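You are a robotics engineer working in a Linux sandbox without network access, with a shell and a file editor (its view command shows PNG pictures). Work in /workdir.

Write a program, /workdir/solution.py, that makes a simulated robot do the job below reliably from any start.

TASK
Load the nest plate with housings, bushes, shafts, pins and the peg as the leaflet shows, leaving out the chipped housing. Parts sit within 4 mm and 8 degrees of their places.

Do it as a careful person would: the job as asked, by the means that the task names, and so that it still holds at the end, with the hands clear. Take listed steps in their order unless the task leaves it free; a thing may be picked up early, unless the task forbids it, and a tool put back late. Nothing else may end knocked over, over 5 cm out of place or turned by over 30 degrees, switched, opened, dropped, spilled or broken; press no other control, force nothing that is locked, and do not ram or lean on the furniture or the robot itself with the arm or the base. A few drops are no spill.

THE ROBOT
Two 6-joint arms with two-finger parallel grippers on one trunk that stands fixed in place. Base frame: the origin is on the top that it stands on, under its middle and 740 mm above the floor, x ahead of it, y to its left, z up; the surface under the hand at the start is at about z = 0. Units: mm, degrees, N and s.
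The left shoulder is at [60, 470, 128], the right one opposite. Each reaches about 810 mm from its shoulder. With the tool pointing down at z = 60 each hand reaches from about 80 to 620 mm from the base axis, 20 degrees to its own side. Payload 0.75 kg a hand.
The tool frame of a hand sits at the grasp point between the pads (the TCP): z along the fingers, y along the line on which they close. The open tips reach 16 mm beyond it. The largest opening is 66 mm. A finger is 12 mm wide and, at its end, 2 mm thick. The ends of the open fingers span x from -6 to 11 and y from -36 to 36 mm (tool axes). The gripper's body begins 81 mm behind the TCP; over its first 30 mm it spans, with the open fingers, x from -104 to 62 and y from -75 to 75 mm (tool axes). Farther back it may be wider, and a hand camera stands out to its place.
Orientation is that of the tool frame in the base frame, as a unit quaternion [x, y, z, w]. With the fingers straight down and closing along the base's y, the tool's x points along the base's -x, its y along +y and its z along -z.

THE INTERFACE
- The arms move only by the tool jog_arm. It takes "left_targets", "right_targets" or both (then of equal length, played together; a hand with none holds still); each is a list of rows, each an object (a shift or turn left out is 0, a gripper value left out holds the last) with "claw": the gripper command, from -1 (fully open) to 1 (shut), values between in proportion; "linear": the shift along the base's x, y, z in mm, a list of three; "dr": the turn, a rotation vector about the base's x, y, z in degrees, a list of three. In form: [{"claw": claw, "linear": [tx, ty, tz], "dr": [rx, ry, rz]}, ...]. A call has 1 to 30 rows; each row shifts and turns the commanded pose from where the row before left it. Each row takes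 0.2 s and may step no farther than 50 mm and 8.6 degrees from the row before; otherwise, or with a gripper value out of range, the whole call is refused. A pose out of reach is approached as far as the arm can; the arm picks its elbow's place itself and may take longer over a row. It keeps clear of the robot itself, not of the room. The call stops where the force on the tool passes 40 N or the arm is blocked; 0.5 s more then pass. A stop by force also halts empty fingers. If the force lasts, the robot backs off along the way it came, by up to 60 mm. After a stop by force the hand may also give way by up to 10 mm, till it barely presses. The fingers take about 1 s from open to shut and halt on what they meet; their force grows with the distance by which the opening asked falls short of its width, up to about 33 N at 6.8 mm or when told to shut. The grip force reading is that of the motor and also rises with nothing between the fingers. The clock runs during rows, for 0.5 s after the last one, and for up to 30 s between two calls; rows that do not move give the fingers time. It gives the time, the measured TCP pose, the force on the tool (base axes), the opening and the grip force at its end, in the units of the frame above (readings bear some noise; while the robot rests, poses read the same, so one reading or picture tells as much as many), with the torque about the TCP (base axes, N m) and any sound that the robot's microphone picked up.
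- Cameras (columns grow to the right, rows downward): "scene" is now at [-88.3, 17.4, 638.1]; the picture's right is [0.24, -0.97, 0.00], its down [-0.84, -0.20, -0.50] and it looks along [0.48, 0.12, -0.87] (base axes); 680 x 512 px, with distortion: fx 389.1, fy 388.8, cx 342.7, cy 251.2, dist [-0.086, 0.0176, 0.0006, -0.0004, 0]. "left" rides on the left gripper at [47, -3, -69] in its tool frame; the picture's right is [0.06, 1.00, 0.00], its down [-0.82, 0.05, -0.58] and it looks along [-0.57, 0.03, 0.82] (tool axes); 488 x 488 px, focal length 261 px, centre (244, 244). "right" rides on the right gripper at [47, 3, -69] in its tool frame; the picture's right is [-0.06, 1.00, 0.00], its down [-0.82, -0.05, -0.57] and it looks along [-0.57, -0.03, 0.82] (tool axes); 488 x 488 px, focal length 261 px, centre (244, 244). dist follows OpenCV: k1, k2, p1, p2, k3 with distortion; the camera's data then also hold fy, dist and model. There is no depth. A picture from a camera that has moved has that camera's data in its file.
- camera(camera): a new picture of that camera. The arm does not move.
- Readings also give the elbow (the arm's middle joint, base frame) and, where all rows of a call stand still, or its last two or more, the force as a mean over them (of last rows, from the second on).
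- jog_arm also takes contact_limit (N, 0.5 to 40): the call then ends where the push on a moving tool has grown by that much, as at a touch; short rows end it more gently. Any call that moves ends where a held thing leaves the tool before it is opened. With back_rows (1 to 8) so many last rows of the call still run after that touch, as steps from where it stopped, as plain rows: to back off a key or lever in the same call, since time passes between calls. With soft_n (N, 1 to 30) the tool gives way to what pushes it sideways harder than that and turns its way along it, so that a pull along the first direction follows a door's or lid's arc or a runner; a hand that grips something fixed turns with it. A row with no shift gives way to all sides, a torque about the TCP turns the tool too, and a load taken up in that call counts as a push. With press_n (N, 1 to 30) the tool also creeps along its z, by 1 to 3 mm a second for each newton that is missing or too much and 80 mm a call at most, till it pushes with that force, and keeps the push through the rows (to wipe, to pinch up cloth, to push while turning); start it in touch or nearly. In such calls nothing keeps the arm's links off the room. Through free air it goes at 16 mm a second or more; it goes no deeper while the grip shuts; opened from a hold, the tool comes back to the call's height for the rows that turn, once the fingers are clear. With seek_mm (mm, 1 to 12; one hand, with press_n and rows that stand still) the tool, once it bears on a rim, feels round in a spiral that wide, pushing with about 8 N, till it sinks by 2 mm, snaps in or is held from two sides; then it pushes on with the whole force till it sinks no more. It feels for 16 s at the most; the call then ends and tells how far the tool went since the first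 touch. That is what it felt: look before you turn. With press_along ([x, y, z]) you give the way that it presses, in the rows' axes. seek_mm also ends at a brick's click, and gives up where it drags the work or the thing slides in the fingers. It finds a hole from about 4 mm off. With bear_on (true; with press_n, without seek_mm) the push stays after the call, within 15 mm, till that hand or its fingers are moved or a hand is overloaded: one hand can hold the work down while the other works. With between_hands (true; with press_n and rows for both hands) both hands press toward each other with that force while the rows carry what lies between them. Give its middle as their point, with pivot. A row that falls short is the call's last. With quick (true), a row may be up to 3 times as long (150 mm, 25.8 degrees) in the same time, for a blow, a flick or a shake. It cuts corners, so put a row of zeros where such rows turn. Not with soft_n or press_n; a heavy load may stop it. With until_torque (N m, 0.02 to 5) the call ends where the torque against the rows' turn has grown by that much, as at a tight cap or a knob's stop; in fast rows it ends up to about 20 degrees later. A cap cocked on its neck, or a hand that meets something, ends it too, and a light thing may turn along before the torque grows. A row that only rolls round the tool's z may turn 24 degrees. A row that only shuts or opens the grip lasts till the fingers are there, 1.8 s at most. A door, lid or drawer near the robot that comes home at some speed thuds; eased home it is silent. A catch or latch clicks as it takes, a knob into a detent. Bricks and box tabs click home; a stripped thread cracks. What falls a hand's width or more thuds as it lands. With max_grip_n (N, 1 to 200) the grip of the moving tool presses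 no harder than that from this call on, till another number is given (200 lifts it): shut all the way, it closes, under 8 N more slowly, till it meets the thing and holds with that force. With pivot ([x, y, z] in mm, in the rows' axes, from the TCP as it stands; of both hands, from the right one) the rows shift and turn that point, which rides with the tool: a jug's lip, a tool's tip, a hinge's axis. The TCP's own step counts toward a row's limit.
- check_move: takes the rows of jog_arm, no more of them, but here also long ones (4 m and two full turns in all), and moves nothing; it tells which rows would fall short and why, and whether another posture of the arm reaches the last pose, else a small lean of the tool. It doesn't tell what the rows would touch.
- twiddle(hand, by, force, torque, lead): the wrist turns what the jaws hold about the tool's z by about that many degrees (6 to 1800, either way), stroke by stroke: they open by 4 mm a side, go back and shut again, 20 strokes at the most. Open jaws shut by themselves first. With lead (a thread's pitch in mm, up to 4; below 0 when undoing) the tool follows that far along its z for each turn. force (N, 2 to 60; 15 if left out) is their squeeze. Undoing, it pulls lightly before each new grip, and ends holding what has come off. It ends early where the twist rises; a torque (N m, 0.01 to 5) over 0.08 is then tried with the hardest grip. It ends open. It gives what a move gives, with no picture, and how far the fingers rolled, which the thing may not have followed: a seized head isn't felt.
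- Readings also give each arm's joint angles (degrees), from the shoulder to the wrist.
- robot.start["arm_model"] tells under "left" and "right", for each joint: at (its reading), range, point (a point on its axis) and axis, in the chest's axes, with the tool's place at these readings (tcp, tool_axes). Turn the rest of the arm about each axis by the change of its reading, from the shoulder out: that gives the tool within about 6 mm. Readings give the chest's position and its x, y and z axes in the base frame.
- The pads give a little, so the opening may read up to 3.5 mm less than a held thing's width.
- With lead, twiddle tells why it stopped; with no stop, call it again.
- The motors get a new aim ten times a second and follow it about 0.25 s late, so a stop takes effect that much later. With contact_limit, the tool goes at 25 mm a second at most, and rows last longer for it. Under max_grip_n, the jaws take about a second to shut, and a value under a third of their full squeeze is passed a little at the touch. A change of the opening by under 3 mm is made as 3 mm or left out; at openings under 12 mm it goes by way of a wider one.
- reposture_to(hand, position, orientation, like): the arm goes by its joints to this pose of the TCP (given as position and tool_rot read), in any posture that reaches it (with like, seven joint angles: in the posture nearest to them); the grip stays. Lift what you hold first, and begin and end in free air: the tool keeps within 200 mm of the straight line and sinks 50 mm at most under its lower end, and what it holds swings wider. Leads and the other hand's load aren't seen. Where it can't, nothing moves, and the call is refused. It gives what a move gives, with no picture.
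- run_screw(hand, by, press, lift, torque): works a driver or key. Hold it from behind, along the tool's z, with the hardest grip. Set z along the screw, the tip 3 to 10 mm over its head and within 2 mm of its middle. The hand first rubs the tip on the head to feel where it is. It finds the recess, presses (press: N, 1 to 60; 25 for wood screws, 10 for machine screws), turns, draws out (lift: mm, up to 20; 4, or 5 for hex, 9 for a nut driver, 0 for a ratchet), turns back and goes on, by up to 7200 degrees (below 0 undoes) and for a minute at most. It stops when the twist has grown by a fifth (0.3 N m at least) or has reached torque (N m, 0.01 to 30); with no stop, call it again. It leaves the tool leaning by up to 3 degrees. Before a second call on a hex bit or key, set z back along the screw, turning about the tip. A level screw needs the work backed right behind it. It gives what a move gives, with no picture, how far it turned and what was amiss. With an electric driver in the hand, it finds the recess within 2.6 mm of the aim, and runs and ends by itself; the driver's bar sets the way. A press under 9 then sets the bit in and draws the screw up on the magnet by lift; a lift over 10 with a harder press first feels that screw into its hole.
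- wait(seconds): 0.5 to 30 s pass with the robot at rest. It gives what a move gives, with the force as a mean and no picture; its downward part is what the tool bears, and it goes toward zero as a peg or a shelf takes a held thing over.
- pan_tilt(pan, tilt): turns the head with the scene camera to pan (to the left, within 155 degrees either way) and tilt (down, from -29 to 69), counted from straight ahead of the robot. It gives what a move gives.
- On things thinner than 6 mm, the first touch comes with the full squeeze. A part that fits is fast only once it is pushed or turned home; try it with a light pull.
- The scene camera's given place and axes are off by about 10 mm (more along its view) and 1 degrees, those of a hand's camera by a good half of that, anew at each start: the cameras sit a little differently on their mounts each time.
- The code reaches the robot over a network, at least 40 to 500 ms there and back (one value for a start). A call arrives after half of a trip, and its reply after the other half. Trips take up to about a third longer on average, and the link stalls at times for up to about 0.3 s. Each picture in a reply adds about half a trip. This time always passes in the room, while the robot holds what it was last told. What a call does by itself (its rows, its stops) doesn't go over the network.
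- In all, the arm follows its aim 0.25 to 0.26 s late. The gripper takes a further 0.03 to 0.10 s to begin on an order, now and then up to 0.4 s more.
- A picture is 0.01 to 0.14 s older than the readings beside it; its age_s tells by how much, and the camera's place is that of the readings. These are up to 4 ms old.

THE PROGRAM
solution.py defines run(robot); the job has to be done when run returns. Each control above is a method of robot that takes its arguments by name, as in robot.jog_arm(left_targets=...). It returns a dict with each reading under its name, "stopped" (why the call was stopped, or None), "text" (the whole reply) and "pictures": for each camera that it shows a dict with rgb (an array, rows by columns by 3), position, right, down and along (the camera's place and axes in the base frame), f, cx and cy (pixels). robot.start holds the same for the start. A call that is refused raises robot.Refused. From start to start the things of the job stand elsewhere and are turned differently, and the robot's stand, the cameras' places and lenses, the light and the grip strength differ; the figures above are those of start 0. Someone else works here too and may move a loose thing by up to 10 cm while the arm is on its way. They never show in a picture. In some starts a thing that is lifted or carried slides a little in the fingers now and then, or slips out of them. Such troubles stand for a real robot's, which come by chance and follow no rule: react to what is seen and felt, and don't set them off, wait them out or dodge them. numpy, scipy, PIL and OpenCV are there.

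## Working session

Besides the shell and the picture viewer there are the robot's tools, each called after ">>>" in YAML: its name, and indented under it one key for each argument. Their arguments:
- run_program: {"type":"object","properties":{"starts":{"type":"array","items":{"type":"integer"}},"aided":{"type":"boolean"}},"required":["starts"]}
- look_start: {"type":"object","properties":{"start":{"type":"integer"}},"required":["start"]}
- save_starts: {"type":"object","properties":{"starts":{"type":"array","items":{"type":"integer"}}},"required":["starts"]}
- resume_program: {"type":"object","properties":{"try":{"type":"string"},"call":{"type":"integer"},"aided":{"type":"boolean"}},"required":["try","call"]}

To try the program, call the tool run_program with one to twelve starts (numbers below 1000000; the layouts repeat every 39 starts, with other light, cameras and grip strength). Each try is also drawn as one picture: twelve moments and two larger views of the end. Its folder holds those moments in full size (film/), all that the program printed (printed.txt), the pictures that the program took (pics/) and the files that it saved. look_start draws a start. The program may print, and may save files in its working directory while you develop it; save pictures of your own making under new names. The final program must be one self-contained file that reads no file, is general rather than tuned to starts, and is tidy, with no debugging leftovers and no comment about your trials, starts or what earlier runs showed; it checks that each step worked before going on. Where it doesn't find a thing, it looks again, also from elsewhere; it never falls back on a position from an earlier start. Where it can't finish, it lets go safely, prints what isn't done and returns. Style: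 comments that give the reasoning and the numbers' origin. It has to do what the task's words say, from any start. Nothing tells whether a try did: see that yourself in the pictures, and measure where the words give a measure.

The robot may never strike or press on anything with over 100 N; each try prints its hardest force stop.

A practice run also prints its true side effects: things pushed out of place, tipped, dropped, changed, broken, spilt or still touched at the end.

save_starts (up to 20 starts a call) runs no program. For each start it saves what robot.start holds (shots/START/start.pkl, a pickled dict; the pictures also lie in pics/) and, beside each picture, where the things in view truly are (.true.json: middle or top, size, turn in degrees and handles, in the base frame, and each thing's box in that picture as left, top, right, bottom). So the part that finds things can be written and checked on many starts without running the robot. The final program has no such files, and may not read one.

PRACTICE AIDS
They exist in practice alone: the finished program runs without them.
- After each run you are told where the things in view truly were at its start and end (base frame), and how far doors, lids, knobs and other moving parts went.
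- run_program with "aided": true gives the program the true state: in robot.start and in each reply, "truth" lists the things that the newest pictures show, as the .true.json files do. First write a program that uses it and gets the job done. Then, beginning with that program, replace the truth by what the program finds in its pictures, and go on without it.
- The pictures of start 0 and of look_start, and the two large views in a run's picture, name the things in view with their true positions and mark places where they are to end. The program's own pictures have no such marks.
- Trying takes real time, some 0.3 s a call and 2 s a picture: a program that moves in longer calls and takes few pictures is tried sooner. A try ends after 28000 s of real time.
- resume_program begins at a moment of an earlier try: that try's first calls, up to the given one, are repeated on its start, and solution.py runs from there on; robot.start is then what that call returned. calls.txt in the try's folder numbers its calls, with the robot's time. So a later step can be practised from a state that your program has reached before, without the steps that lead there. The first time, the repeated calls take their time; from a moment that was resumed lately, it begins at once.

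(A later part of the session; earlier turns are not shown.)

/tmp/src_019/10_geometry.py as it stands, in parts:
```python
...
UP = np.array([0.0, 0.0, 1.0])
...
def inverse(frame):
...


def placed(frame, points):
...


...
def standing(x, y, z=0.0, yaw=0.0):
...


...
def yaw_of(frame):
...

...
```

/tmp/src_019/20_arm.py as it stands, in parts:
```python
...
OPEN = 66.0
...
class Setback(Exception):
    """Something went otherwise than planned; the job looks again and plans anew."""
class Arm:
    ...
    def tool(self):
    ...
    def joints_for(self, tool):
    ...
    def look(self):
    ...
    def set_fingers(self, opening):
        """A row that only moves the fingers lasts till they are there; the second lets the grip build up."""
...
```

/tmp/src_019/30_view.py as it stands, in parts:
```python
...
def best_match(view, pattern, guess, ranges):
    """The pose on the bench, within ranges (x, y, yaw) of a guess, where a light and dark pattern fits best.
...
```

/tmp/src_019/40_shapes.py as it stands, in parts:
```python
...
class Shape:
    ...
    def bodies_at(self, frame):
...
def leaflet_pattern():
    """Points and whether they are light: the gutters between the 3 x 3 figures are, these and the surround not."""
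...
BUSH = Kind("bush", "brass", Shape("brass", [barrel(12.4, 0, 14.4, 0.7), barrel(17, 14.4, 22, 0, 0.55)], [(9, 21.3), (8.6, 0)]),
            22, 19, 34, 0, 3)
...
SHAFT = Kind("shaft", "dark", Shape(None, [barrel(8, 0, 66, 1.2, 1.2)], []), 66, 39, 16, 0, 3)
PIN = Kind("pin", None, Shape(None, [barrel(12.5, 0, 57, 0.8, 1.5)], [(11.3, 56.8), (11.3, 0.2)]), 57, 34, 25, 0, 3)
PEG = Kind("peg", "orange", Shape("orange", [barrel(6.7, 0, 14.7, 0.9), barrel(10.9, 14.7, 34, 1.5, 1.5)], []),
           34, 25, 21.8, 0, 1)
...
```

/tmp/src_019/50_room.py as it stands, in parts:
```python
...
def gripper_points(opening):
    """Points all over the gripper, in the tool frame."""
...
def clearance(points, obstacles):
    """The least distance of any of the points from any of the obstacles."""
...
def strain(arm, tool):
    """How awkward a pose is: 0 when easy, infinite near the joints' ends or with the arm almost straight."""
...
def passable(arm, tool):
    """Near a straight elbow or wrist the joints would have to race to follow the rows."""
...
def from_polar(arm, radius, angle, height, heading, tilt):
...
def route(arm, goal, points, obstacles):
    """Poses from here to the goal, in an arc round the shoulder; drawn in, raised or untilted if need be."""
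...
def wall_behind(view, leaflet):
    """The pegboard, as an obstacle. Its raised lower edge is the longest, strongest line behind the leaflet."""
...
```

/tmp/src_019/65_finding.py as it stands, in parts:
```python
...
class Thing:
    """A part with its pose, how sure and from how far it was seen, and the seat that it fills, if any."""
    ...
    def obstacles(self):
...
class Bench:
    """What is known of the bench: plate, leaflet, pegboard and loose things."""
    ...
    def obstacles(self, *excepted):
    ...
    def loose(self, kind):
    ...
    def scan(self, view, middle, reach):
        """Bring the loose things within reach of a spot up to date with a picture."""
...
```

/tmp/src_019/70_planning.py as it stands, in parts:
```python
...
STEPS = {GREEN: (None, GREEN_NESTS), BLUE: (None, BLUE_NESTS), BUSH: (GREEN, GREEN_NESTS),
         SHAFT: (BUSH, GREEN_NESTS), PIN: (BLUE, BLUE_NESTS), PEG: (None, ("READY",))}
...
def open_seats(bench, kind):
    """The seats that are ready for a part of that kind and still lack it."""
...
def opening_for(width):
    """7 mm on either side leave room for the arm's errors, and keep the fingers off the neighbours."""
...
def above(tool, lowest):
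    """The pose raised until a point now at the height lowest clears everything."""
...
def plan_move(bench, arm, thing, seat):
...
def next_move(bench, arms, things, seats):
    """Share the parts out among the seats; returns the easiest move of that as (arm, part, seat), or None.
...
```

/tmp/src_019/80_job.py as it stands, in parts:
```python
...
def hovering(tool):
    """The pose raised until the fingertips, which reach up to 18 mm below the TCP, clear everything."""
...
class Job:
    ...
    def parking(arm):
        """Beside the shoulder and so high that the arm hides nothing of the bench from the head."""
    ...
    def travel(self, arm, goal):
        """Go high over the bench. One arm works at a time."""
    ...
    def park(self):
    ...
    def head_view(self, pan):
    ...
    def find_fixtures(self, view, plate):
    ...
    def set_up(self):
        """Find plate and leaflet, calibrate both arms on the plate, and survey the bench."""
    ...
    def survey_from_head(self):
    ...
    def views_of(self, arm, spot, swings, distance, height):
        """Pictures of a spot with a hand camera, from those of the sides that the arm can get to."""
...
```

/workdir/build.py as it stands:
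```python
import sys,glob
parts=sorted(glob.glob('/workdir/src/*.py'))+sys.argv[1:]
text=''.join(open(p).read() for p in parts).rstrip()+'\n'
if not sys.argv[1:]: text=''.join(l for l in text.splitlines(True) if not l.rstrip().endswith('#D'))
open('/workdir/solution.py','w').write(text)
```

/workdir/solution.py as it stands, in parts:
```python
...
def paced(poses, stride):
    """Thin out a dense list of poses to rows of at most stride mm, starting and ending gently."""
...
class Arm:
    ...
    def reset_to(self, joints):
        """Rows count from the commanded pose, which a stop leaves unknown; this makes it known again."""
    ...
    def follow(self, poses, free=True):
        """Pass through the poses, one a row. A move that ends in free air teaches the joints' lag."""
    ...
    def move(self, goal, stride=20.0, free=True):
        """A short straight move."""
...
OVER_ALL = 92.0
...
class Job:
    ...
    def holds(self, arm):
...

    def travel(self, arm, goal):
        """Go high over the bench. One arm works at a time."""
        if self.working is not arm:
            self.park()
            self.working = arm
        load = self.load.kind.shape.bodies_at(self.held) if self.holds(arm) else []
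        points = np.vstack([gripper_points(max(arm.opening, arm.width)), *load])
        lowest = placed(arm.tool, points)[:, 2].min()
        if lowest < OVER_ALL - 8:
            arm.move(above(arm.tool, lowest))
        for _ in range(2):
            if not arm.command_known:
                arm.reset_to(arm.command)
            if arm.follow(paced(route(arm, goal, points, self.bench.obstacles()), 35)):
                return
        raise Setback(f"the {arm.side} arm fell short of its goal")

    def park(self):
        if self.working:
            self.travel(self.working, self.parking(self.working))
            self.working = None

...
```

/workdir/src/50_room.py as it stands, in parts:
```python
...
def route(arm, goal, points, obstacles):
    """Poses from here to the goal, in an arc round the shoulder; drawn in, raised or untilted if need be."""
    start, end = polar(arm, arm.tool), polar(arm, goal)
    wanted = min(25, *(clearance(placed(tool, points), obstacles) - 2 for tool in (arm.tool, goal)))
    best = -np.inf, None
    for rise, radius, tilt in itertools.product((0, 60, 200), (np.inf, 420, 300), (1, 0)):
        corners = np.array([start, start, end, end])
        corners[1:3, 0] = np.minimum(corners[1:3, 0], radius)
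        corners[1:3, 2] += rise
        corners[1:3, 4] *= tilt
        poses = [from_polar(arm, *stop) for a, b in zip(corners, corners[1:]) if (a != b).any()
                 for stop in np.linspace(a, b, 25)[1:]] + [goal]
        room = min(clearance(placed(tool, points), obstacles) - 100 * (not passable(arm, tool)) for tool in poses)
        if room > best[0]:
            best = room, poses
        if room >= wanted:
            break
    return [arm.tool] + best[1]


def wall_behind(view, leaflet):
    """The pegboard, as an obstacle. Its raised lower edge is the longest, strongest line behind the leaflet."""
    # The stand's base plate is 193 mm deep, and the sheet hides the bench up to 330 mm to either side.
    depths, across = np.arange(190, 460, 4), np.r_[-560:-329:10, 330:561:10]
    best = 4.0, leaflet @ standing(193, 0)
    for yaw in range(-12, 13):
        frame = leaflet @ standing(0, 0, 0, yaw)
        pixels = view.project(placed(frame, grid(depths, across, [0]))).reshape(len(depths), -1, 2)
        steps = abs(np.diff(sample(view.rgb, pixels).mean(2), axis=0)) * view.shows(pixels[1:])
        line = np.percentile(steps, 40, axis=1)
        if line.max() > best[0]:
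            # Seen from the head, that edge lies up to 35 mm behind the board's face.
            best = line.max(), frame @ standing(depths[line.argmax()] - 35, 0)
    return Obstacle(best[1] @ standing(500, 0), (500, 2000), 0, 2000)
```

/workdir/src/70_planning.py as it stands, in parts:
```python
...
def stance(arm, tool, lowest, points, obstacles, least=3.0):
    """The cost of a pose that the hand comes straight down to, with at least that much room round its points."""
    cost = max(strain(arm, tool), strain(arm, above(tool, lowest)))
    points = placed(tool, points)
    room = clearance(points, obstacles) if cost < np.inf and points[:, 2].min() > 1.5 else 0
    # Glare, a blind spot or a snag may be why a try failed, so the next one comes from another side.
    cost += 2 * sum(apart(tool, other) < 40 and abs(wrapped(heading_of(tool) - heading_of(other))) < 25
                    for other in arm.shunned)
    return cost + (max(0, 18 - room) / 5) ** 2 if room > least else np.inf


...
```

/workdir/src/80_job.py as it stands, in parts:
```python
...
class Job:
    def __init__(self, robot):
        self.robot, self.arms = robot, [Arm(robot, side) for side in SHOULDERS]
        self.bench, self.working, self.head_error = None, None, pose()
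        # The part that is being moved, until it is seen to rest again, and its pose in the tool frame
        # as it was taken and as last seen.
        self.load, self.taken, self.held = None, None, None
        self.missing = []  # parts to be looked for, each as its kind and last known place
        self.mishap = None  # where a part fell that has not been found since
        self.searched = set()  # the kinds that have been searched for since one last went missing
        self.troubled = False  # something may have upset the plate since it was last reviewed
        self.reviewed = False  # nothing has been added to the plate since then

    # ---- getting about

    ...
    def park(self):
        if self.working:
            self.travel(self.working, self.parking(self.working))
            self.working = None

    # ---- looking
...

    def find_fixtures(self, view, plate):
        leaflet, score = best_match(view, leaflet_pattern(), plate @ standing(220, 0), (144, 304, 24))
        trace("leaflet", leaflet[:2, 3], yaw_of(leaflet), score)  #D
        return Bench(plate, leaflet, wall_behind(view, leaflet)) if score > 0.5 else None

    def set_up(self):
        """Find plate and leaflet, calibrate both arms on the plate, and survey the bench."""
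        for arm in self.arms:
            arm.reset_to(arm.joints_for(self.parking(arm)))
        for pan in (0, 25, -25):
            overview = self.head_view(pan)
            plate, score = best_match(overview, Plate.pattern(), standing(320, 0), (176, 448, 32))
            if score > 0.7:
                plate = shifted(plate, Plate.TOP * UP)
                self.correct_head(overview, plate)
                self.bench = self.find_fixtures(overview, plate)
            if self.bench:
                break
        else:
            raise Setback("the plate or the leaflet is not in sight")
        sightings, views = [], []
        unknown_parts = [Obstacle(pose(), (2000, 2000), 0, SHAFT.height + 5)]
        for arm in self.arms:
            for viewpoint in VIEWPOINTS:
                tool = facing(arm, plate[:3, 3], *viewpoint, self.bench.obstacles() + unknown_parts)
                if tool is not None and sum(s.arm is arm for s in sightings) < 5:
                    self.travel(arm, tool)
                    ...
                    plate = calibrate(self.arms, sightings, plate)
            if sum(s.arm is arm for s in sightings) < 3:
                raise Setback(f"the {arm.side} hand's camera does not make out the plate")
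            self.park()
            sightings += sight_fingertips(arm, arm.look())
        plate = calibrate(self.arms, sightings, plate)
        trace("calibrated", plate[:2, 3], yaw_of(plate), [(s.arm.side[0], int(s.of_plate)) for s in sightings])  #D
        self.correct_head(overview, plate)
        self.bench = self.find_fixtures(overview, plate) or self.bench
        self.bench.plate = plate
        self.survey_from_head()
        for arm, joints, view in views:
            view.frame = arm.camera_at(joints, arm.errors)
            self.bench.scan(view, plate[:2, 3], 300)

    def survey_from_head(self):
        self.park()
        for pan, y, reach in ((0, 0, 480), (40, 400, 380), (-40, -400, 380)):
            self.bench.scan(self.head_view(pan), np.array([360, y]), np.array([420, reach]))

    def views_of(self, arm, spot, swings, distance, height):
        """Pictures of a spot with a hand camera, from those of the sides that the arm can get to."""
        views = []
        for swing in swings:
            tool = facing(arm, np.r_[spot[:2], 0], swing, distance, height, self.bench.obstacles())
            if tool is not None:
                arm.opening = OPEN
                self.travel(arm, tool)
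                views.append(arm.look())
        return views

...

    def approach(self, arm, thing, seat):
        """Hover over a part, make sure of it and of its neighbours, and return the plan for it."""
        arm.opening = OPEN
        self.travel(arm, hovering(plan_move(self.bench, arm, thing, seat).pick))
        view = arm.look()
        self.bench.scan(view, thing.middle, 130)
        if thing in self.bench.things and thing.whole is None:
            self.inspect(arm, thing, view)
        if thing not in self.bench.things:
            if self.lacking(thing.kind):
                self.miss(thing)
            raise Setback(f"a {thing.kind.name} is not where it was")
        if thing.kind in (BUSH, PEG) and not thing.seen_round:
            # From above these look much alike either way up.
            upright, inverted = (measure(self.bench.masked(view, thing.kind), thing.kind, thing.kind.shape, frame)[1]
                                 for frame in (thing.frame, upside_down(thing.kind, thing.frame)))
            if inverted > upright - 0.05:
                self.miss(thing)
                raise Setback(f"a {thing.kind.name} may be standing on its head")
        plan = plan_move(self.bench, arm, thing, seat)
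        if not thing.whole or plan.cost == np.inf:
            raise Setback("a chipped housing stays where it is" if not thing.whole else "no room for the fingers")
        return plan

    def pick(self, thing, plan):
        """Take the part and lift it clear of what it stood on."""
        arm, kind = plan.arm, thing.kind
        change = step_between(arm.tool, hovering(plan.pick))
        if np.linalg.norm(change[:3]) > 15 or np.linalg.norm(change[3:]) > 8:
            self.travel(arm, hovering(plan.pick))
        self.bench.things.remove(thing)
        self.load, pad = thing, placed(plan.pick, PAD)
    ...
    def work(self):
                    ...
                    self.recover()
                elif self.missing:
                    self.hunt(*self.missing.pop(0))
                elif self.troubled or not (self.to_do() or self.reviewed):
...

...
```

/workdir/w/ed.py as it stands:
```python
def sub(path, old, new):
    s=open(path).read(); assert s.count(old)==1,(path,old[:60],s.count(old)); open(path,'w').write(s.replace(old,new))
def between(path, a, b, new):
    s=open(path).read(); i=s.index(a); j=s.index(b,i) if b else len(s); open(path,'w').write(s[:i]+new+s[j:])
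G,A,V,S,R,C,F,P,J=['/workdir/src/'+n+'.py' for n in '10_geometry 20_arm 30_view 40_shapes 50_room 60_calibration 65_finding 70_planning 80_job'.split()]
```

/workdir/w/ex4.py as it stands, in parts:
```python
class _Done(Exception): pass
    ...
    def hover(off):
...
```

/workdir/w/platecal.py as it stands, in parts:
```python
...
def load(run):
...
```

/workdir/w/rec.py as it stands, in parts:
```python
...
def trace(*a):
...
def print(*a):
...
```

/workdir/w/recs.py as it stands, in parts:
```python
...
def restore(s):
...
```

View /workdir/runs/019_start79/film.png

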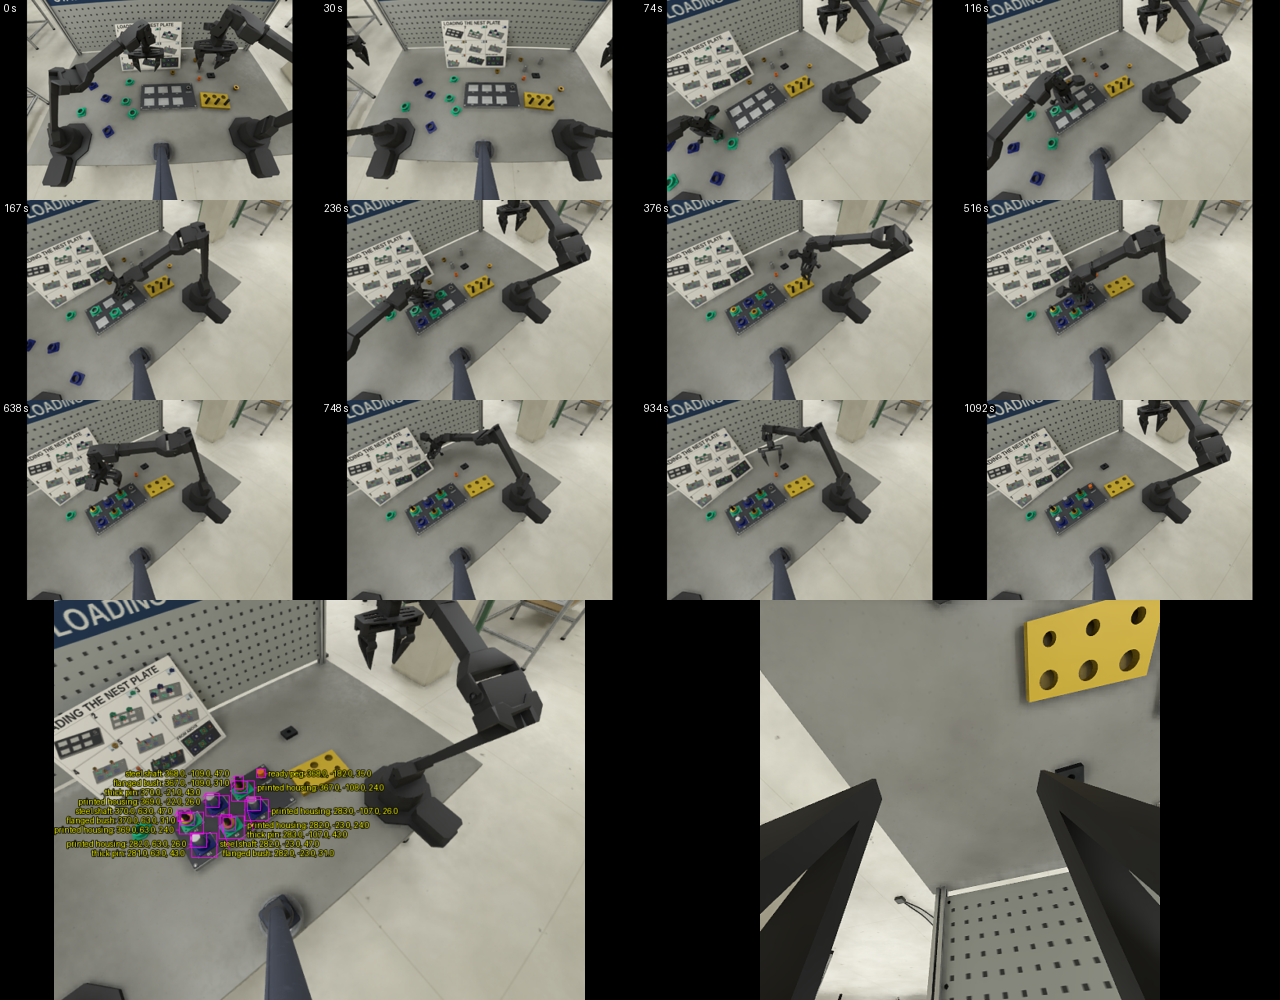

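```bash
cd /workdir
cat > /tmp/e3.py <<'E'
exec(open('/workdir/w/ed.py').read())
between(R,'''    wanted = min(25,''','''def wall_behind''','''    # Where it is tight at either end, the way between need be no roomier.
    wanted = np.clip(min(clearance(placed(tool, points), obstacles) for tool in (arm.tool, goal)) - 2, 1, 25)
    ways = []
    for rise, radius, tilt in itertools.product((0, 60, 200), (np.inf, 420, 300), (1, 0)):
        corners = np.array([start, start, end, end])
        corners[1:3, 0] = np.minimum(corners[1:3, 0], radius)
        corners[1:3, 2] += rise
        corners[1:3, 4] *= tilt
        poses = [from_polar(arm, *stop) for a, b in zip(corners, corners[1:]) if (a != b).any()
                 for stop in np.linspace(a, b, 31)[1:]] + [goal]
        rooms = np.array([clearance(placed(tool, points), obstacles) for tool in poses])
        # A hand that starts in touch with something has a few steps to get clear.
        room, smooth = rooms[min((rooms > 0).argmax(), 4):].min(), all(passable(arm, tool) for tool in poses)
        if room > 0:
            ways.append((smooth, room, poses))
        if smooth and room >= wanted:
            break
    if not ways:
        raise Setback(f"the {arm.side} hand has no free way")
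    return [arm.tool] + max(ways, key=lambda way: way[:2])[2]


''')
between(P,'''    """The cost of a pose that the hand comes straight down to''','''    # Glare, a blind spot''','''    """The cost of a pose that the hand comes straight down to, with at least that much room round its points."""
    top = above(tool, lowest)
    cost, points = max(strain(arm, tool), strain(arm, top)), placed(tool, points)
    if cost == np.inf or points[:, 2].min() < 1.5:
        return np.inf
    room = clearance(np.vstack([points + rise * UP for rise in np.linspace(0, top[2, 3] - tool[2, 3], 3)]), obstacles)
''')
sub(J,'''        arm.opening = OPEN
        self.travel(arm, hovering(plan_move(self.bench, arm, thing, seat).pick))
        view = arm.look()
''','''        self.hover(plan_move(self.bench, arm, thing, seat))
        view = arm.look()
''')
sub(J,'''            self.travel(arm, hovering(plan.pick))
''','''            self.hover(plan)
''')
sub(J,'''    def approach(self, arm, thing, seat):''','''    def hover(self, plan):
        """Go to above a part. Fingers that are wide open hide least of it, but there may be no room for that."""
        arm, goal = plan.arm, hovering(plan.pick)
        if clearance(placed(goal, gripper_points(OPEN)), self.bench.fixtures) > 15:
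            arm.opening = OPEN
        else:
            arm.set_fingers(opening_for(plan.width))
        self.travel(arm, goal)

    def approach(self, arm, thing, seat):''')
sub(J,'''        self.reviewed = False  # nothing has been added to the plate since then
''','''        self.reviewed = False  # nothing has been added to the plate since then
        self.bumped = False  # a hand has met something that was not thought to be there
''')
between(J,'''    def find_fixtures(self, view, plate):''','''    def set_up(self):''','''    def find_leaflet(self, view, plate):
        """The leaflet's pose and the pegboard behind it, or None."""
        leaflet, score = best_match(view, leaflet_pattern(), plate @ standing(220, 0), (144, 304, 24))
        trace("leaflet", leaflet[:2, 3], yaw_of(leaflet), score)  #D
        return (leaflet, wall_behind(view, leaflet)) if score > 0.5 else None

''')
sub(J,'''                self.bench = self.find_fixtures(overview, plate)
            if self.bench:
                break
''','''                if background := self.find_leaflet(overview, plate):
                    self.bench = Bench(plate, *background)
                    break
''')
sub(J,'''        self.bench = self.find_fixtures(overview, plate) or self.bench
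        self.bench.plate = plate
''','''        self.bench.plate = plate
''')
between(J,'''    def survey_from_head(self):''','''    def views_of(''','''    def survey_from_head(self):
        """Look all over the bench, beginning with the leaflet, whose stand is loose too."""
        self.park()
        self.bumped, bench = False, self.bench
        for pan, y, reach in ((0, 0, 480), (40, 400, 380), (-40, -400, 380)):
            view = self.head_view(pan)
            if pan == 0:
                bench.leaflet, bench.wall = self.find_leaflet(view, bench.plate) or (bench.leaflet, bench.wall)
            bench.scan(view, np.array([360, y]), np.array([420, reach]))

''')
sub(J,'''                elif self.missing:
''','''                elif self.bumped:
                    self.survey_from_head()
                elif self.missing:
''')
sub(J,'''                if self.working:
                    self.working.shunned.append(self.working.tool)
''','''                if self.working:
                    self.working.shunned.append(self.working.tool)
                    self.bumped |= "force" in str(self.working.stopped) or "blocked" in str(self.working.stopped)
''')
E
python3 /tmp/e3.py; cat > w/t23.py <<'E'
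# offline: plan every step and every route from the first state of each run
exec(open('/workdir/w/recs.py').read())
import time
TK={'flanged bush':BUSH,'steel shaft':SHAFT,'thick pin':PIN,'ready peg':PEG}
def check(d):
    S=pickle.load(open(d+'/states.pkl','rb'));s=S[min(S)];arms,B=restore(s)
    for a in arms: a.shunned=[]
    start=pickle.load(open(d+'/rec.pkl','rb'))[0]
    for t in start.get('truth',[]):
        k=TK.get(t['name'])
        if k and 'centre' in t and not any(np.linalg.norm(o.frame[:2,3]-t['centre'][:2])<30 for o in B.loose(k)):
            B.things.append(Thing(k,standing(*t['centre'][:2],t['foot_top_z'][0]),1,0))
    notes=[];low=99
    def go(arm,goal,op,load=[]):
        nonlocal low
        pts=np.vstack([gripper_points(op),*load])
        try:
            P=route(arm,goal,pts,B.obstacles());r=min(clearance(placed(p,pts),B.fixtures) for p in P);low=min(low,r)
            if not all(passable(arm,p) for p in P): notes.append('unsmooth')
        except Setback as e: notes.append('NO WAY')
        arm.joints=arm.joints_for(goal)
    for a in arms: a.joints=a.joints_for(Job.parking(a))
    for kind in STEPS:
        for _ in range(8):
            seats=open_seats(B,kind);things=B.loose(kind)
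            if not seats or not things: break
            m=next_move(B,arms,things,seats)
            if not m: notes.append(f'NO MOVE {kind.name} {[t.frame[:2,3].round().tolist() for t in things]}');break
            arm,t,seat=m;p=plan_move(B,arm,t,seat)
            if p.cost>12: notes.append(f'{kind.name} {p.cost:.0f} {t.frame[:2,3].round().tolist()}')
            h=hovering(p.pick);go(arm,h,OPEN if clearance(placed(h,gripper_points(OPEN)),B.fixtures)>15 else opening_for(p.width))
            B.things.remove(t);held=inverse(p.pick)@t.frame;arm.joints=arm.joints_for(above(p.pick,t.frame[2,3]))
            go(arm,above(p.place,seat.frame[2,3]),kind.width,kind.shape.bodies_at(held))
            t.frame,t.seat=seat.frame,seat.nest;B.things.append(t)
    print(d.split('/')[-1],int(d.split('start')[-1])%39,'least room',round(low,1),notes,flush=True)
for a in sys.argv[1:]:
    for d in sorted(glob.glob(f'/workdir/runs/{a}*')): check(d)
E
export OMP_NUM_THREADS=1; (python3 w/t23.py 019 016 > /tmp/o1 2>&1 &  python3 w/t23.py 018_start{57,61,33,38,73,41} 017_start2 > /tmp/o2 2>&1; wait); cat /tmp/o1 /tmp/o2
```

```text
019_start30 30 least room 13.4 []
019_start31 31 least room 14.3 []
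019_start32 32 least room 25.3 []
019_start35 35 least room 22.3 []
019_start37 37 least room 24.2 []
019_start45 6 least room 25.1 []
019_start66 27 least room 33.6 ['green housing 14 [469.0, 75.0]']
019_start68 29 least room 14.4 []
019_start75 36 least room 32.2 []
019_start79 1 least room 15.1 ['green housing 13 [215.0, 159.0]', 'pin 16 [660.0, -196.0]']
019_start85 7 least room 19.0 []
019_start90 12 least room 48.2 []
016_start12 12 least room 48.0 []
016_start13 13 least room 23.4 []
016_start14 14 least room 19.9 []
016_start15 15 least room 59.3 []
016_start16 16 least room 27.9 ['green housing 13 [463.0, 33.0]']
016_start17 17 least room 22.3 []
018_start57 18 least room 18.7 []
018_start61 22 least room 22.3 []
018_start33 33 least room 16.4 []
018_start38 38 least room 6.6 []
018_start73 34 least room 6.8 ['green housing 12 [183.0, 152.0]']
018_start41 2 least room 6.9 ['green housing 15 [497.0, 493.0]']
017_start20 20 least room 20.7 []
017_start21 21 least room 18.5 []
017_start22 22 least room 26.4 []
017_start23 23 least room 20.4 []
017_start24 24 least room 37.2 []
017_start25 25 least room 18.7 ['green housing 14 [513.0, 313.0]']
017_start26 26 least room 16.7 []
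```

```bash
cd /workdir && cat > /tmp/e4.py <<'E'
exec(open('/workdir/w/ed.py').read())
between(J,'''    def travel(self, arm, goal):''','''    def park(self):''','''    def roomy(self, tool):
        return clearance(placed(tool, gripper_points(OPEN)), self.bench.fixtures) > 15

    def travel(self, arm, goal, opening=None):
        """Go high over the bench, and arrive with the fingers at that opening. One arm works at a time."""
        if self.working is not arm:
            self.park()
            self.working = arm
        load = self.load.kind.shape.bodies_at(self.held) if self.holds(arm) else []
        lowest = placed(arm.tool, np.vstack([gripper_points(arm.width), *load]))[:, 2].min()
        if lowest < OVER_ALL - 8:
            arm.move(above(arm.tool, lowest))
        if opening and opening < arm.opening:
            arm.set_fingers(opening)
        elif opening and self.roomy(arm.tool):
            arm.opening = opening
        points = np.vstack([gripper_points(max(arm.opening, arm.width)), *load])
        for _ in range(2):
            if not arm.command_known:
                arm.reset_to(arm.command)
            if arm.follow(paced(route(arm, goal, points, self.bench.obstacles()), 35)):
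                break
        else:
            raise Setback(f"the {arm.side} arm fell short of its goal")
        if opening and opening != arm.opening:
            arm.set_fingers(opening)

''')
between(J,'''        arm, goal = plan.arm, hovering(plan.pick)''','''    def approach(''','''        goal = hovering(plan.pick)
        self.travel(plan.arm, goal, OPEN if self.roomy(goal) else opening_for(plan.width))

''')
sub(J,'''                arm.opening = OPEN
                self.travel(arm, tool)
''','''                self.travel(arm, tool, OPEN)
''')
sub(J,'''        arm.opening = OPEN
        arm.move(hovering(arm.tool))
''','''        if self.roomy(hovering(arm.tool)):
            arm.opening = OPEN
        arm.move(hovering(arm.tool))
''')
E
python3 /tmp/e4.py; python3 build.py w/rec.py w/drop.py; python3 -c "import ast;ast.parse(open('solution.py').read())"; python3 w/sm.py 019_start45 170 256 | cut -c1-100 | grep -vE "held|host|seat" | head -30; python3 w/sm.py 019_start68 135 156 | cut -c1-100
```

```text
== 019_start45
170 descend 3 [0.3 -0.8 4.8]
171 plunge [-0.2 0.7 2.1]
175 seen blue housing A2 [0.7 0. 0. 0. -0. 0.1] 0.95 [1.]
218 hunt bush [330 -250 0] 3
218 found [0. 0. 11.] lean 0.00 0.00 cpu 0.04
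224 hunt bush [520 -130 0] 3
224 found [0. 0. 11.] lean 0.00 0.00 cpu 0.04
230 hunt bush [560 -400 0] 3
230 found [0. 0. 11.] lean 0.00 0.00 cpu 0.04
236 hunt bush [400 -600 0] 3
236 found [0. 0. 11.] lean 0.00 0.00 cpu 0.04
243 hunt bush [150 -640 0] 3
243 found [0. 0. 11.] lean 0.00 0.00 cpu 0.04
249 hunt bush [130 -230 0] 3
249 found [55.4 -118.8 11.] lean 0.00 0.82 cpu 1.78
255 hunt bush [55.4 -118.8 0.] 3
255 found [55.3 -120.1 11.] lean 0.00 0.92 cpu 1.67
255 bush right [56. -120.2] -> A3
== 019_start68
135 descend 1 [-1.4 -0. -0.7]
136 grasp miss [0. 0.9 -0.3]
137 width 35.80
141 held [0.1 -0. -1.3 0. -13.4 1.7] 0.40 119
141 seat [-0.5 0.1 0.2] 0.98 52
143 held [0.1 0.2 -0.7 0.1 -6.3 -2.3] 0.33 123
143 seat [-0.7 0.2 0.1] 0.93 29
145 held [0.4 0.2 -0.3 0. -6. 0.1] 0.44 124
145 seat [-0.6 0.5 0.3] 1.00 24
149 descend 3 [-0.9 0.5 -1.3]
150 plunge [1.4 0.1 3.7]
151 wiggled [0.7 -0.7 2.5]
155 seat [-0.8 0.1 -0.1] 1.00 38
155 seen blue housing A2 [0.5 -0.3 0. 0. 0. 3.5] 0.41 [1.]
155 PRINT Looking again: a blue housing does not seem to sit in A2.
```

```bash
cd /workdir && ls && wc -l src/* && cat build.py
```

```text
build.py
pics
runs
shots
solution.py
src
start0
w
   101 src/10_geometry.py
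   179 src/20_arm.py
   199 src/30_view.py
   184 src/40_shapes.py
   100 src/50_room.py
    71 src/60_calibration.py
   303 src/65_finding.py
   249 src/70_planning.py
   596 src/80_job.py
  1982 total
import sys,glob
parts=sorted(glob.glob('/workdir/src/*.py'))+sys.argv[1:]
text=''.join(open(p).read() for p in parts).rstrip()+'\n'
if not sys.argv[1:]: text=''.join(l for l in text.splitlines(True) if not l.rstrip().endswith('#D'))
open('/workdir/solution.py','w').write(text)
```

```bash
cd /workdir && cat src/10_geometry.py src/20_arm.py
```

```text
import collections
import copy
import itertools

import cv2
import numpy as np
from scipy.ndimage import binary_fill_holes, gaussian_filter, gaussian_filter1d, label, map_coordinates, maximum_filter
from scipy.optimize import least_squares, linear_sum_assignment
from scipy.spatial.transform import Rotation

# ---------------------------------------------------------------- poses
# A pose is a 4 x 4 matrix; lengths are in mm and angles in degrees.

UP = np.array([0.0, 0.0, 1.0])


def pose(position=(0, 0, 0), rotation=np.eye(3)):
    matrix = np.eye(4)
    matrix[:3, :3], matrix[:3, 3] = rotation, position
    return matrix


def about_y(angle):
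    c, s = np.cos(np.radians(angle)), np.sin(np.radians(angle))
    return np.array([[c, 0, s], [0, 1, 0], [-s, 0, c]])


def about_z(angle):
    c, s = np.cos(np.radians(angle)), np.sin(np.radians(angle))
    return np.array([[c, -s, 0], [s, c, 0], [0, 0, 1]])


def turned(vector):
    return cv2.Rodrigues(np.radians(np.array(vector, float)))[0]


def turn_of(rotation):
    return Rotation.from_matrix(rotation).as_rotvec(degrees=True)


def inverse(frame):
    return pose(-frame[:3, :3].T @ frame[:3, 3], frame[:3, :3].T)


def placed(frame, points):
    return np.asarray(points, float) @ frame[:3, :3].T + frame[:3, 3]


def nudged(frame, step):
    """The pose shifted by step[:3] and turned by step[3:], both in its own axes."""
    return frame @ pose(step[:3], turned(step[3:]))


def step_between(a, b):
    """The step that nudges pose a into pose b."""
    relative = inverse(a) @ b
    return np.r_[relative[:3, 3], turn_of(relative[:3, :3])]


def shifted(frame, shift):
    return pose(frame[:3, 3] + shift, frame[:3, :3])


def standing(x, y, z=0.0, yaw=0.0):
    return pose((x, y, z), about_z(yaw))


def bearing(vector):
    return np.degrees(np.arctan2(vector[1], vector[0]))


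def yaw_of(frame):
    return bearing(frame[:3, 0])


def lean_of(frame):
    return np.degrees(np.arccos(np.clip(frame[2, 2], -1, 1)))


def wrapped(angle, period=360.0):
    return (angle + period / 2) % period - period / 2


def apart(a, b):
    """Distance of two poses as seen from above."""
    return np.linalg.norm(a[:2, 3] - b[:2, 3])


def grid(xs, ys, zs):
    return np.stack(np.meshgrid(xs, ys, zs, indexing="ij"), -1).reshape(-1, 3).astype(float)


def hand_pose(position, heading, tilt=0.0):
    """Fingers down, the camera looking toward heading, the tips swung that way by tilt."""
    return pose(position, about_z(heading) @ about_y(180 - tilt))


def heading_of(hand):
    return bearing(hand[:3, 1]) - 90


# ---------------------------------------------------------------- arms

# Link lengths and joint ranges, as robot.start["arm_model"] gives them.
SHOULDERS = {"left": np.array([60.0, 470.0, 128.0]), "right": np.array([60.0, -470.0, 128.0])}
UPPER_ARM, FOREARM, HAND = np.array([59.5, 0.0, 300.0]), 300.0, 200.0
JOINT_LOW = np.array([-175, -104, 2, -175, -105, -175.0])
JOINT_HIGH = np.array([175, 70, 178, 175, 126, 175.0])
# The hand cameras' nominal poses in the tool frame.
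MOUNTS = {"left": pose([47, -3, -67.85], turned([-28.07, -26.43, 83.65])),
          "right": pose([47, 3, -67.9], turned([-26.86, -28.51, 90.22]))}
OPEN = 66.0
# Measured: each joint rests this far beyond its command (sag), less what friction holds back (play),
# without load and for each 300 mm of the lever on which the hand's weight pulls.
SAG, SAG_BY_LEVER = np.array([0, -0.1, -0.05, 0, 0.0, 0]), np.array([0, 0.8, 0.6, 0.5, 0.5, 0])
PLAY, PLAY_BY_LEVER = np.array([0.33, 0.15, 0.15, 0.18, 0.18, 0.36]), np.array([0, 0.4, 0.35, 0.3, 0.3, 0])


def forward(shoulder, joints):
    """Tool pose for the six joint angles."""
    frame = about_z(joints[0]) @ about_y(joints[1])
    elbow = shoulder + frame @ UPPER_ARM
    frame = frame @ about_y(joints[2])
    wrist = elbow + FOREARM * frame[:, 2]
    frame = frame @ about_z(joints[3]) @ about_y(joints[4]) @ about_z(joints[5])
    return pose(wrist + HAND * frame[:, 2], frame)


def backward(shoulder, tool):
    """Joint angles (elbow up) for a tool pose; beyond reach, those of the stretched arm."""
    wrist = tool[:3, 3] - HAND * tool[:3, 2] - shoulder
    upper, crank = np.linalg.norm(UPPER_ARM), np.arctan2(UPPER_ARM[0], UPPER_ARM[2])
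    bend = np.arccos(np.clip((wrist @ wrist - upper ** 2 - FOREARM ** 2) / (2 * upper * FOREARM), -1, 1))
    lift = (np.arctan2(np.hypot(*wrist[:2]), wrist[2])
            - np.arctan2(FOREARM * np.sin(bend), upper + FOREARM * np.cos(bend)))
    arm = np.r_[bearing(wrist), np.degrees([lift - crank, bend + crank])]
    rest = (about_z(arm[0]) @ about_y(arm[1] + arm[2])).T @ tool[:3, :3]
    return np.r_[arm, bearing(rest[:, 2]), lean_of(rest), bearing([-rest[2, 0], rest[2, 1]])]


def levers(joints):
    """Horizontal lever of the hand's middle about each joint, in units of 300 mm."""
    tool = forward(np.zeros(3), np.r_[0, joints[1:]])
    hand, elbow = tool[:3, 3] - HAND / 2 * tool[:3, 2], about_y(joints[1]) @ UPPER_ARM
    return np.array([0, hand[0], hand[0] - elbow[0], hand[1], HAND / 2 * tool[0, 2], 0]) / 300


def camera_pose(picture):
    axes = np.array([picture["right"], picture["down"], picture["along"]], float).T
    return pose(picture["position"], Rotation.from_matrix(axes).as_matrix())


def paced(poses, stride):
    """Thin out a dense list of poses to rows of at most stride mm, starting and ending gently."""
    steps = [step_between(a, b) for a, b in zip(poses, poses[1:])]
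    # 6.5 degrees a row leave room below the robot's 8.6 for the friction to be made up.
    length = np.cumsum([0] + [max(np.linalg.norm(s[:3]) / stride, np.linalg.norm(s[3:]) / 6.5) for s in steps])
    count = int(length[-1]) + 3
    speed = np.minimum(1, (0.5 + np.minimum(np.arange(count), np.arange(count)[::-1])) / 2)
    marks = np.interp(np.cumsum(speed) / speed.sum() * length[-1], length, np.arange(len(poses)))
    whole = np.minimum(marks.astype(int), len(steps) - 1)
    return [nudged(poses[i], steps[i] * (mark - i)) for i, mark in zip(whole, marks)]


class Setback(Exception):
    """Something went otherwise than planned; the job looks again and plans anew."""


class Arm:
    """An arm with its calibration, and with moves that make up for its soft, sticky joints.

    Poses are true poses; joint angles are as the motors read them.
    """

    def __init__(self, robot, side):
        self.robot, self.side, self.shoulder = robot, side, SHOULDERS[side]
        self.errors = np.zeros(12)  # of the six joint readings and of the camera's mount
        self.opening = OPEN
        self.note(robot.start)
        self.command, self.command_known = self.joints, False
        self.shunned = []  # the poses in which something went wrong
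        self.way = np.ones(6)  # the direction in which each joint moved last
        self.learned = np.zeros((2, 6))  # what the lag has differed from its model, for either direction

    def note(self, reading):
        """Take in a reading. Its joint angles are rounded to 0.1 degrees; its position sharpens them."""
        sign = -1 if self.side == "left" else 1
        joints = np.delete(reading[self.side + "_joint angles"], 2) * [sign, 1, 1, sign, 1, sign]
        here = forward(self.shoulder, joints)[:3, 3]
        slopes = np.array([forward(self.shoulder, joints + step)[:3, 3] - here for step in np.eye(6)])
        miss = reading[self.side + "_position"] - here
        self.joints = joints + slopes @ np.linalg.solve(slopes.T @ slopes + 10 * np.eye(3), miss)
        self.width, self.stopped = reading[self.side + "_width"], reading.get("stopped")

    @property
    def tool(self):
        return forward(self.shoulder, self.joints + self.errors[:6])

    def joints_for(self, tool):
        return backward(self.shoulder, tool) - self.errors[:6]

    def camera_at(self, joints, errors):
        return nudged(forward(self.shoulder, joints + errors[:6]), errors[6:]) @ MOUNTS[self.side]

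    def look(self):
        picture = self.robot.camera(camera=self.side)["pictures"][self.side]
        view = View(picture, self.camera_at(self.joints, self.errors))
        view.hide([placed(self.tool, body) for body in finger_bodies(self.width)])
        return view

    def lag(self, joints):
        lever = levers(joints)
        return (SAG + SAG_BY_LEVER * lever - self.way * (PLAY + PLAY_BY_LEVER * abs(lever))
                + self.learned[(self.way > 0).astype(int), range(6)])

    def reset_to(self, joints):
        """Rows count from the commanded pose, which a stop leaves unknown; this makes it known again."""
        goal = forward(self.shoulder, joints)
        try:
            self.note(self.robot.reposture_to(hand=self.side, position=goal[:3, 3].tolist(),
                                              orientation=Rotation.from_matrix(goal[:3, :3]).as_quat().tolist()))
        except self.robot.Refused:
            return  # the estimate is good enough to get to a freer place, where this is tried again
        self.command, self.command_known = joints, not self.stopped

    def play(self, rows):
        """Run rows; False if they fell short. A stop, by force or because a part fell, is a setback."""
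        for first in range(0, len(rows), 30):
            part = [dict(row, claw=1 - 2 * self.opening / OPEN) for row in rows[first:first + 30]]
            reply = self.robot.jog_arm(**{self.side + "_targets": part})
            self.note(reply)
            if self.stopped or "out of reach" in reply["text"]:
                self.command, self.command_known = self.joints - self.lag(self.joints), False
                if self.stopped:
                    raise Setback(self.stopped.split(";")[0])
                return False
        return True

    def follow(self, poses, free=True):
        """Pass through the poses, one a row. A move that ends in free air teaches the joints' lag."""
        rows, last, aim = [], self.joints, forward(self.shoulder, self.command)
        for joints in map(self.joints_for, poses):
            moving = abs(joints - last) > 0.05  # less than that is lost in the readings' rounding
            self.way = np.where(moving, np.sign(joints - last), self.way)
            self.command = np.where(moving, joints - self.lag(joints), self.command)
            last, before, aim = np.where(moving, joints, last), aim, forward(self.shoulder, self.command)
            shift, turn = aim[:3, 3] - before[:3, 3], turn_of(aim[:3, :3] @ before[:3, :3].T)
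            count = 1 + int(max(np.linalg.norm(shift) / 49, np.linalg.norm(turn) / 8.5))
            rows += [{"linear": (shift / count).tolist(), "dr": (turn / count).tolist()}] * count
        moved = last != self.joints
        if not self.play(rows + [{}]):
            return False
        if free:
            surprise = self.joints - self.command - self.lag(last)
            self.learned[(self.way > 0).astype(int), range(6)] += 0.7 * moved * np.clip(surprise, -1, 1)
        return True

    def move(self, goal, stride=20.0, free=True):
        """A short straight move."""
        start = self.tool
        return self.follow(paced([start, goal], stride), free)

    def swung(self, point, spot):
        """The present pose with the wrist turned just so far that a point of the tool is over a spot.

        The wrist joints have short levers, so their friction costs tenths of a millimetre,
        where that of the shoulder and elbow costs several.
        """
        wrist = placed(self.tool, [0, 0, -HAND])
        lever = placed(self.tool, point) - wrist
        shift = np.r_[(spot - placed(self.tool, point))[:2], 0]
        rotation = turned(np.degrees(np.cross(UP, shift) / lever[2]))
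        return pose(wrist - rotation @ wrist, rotation) @ self.tool

    def set_fingers(self, opening):
        """A row that only moves the fingers lasts till they are there; the second lets the grip build up."""
        self.opening = opening
        self.play([{}, {}])
```

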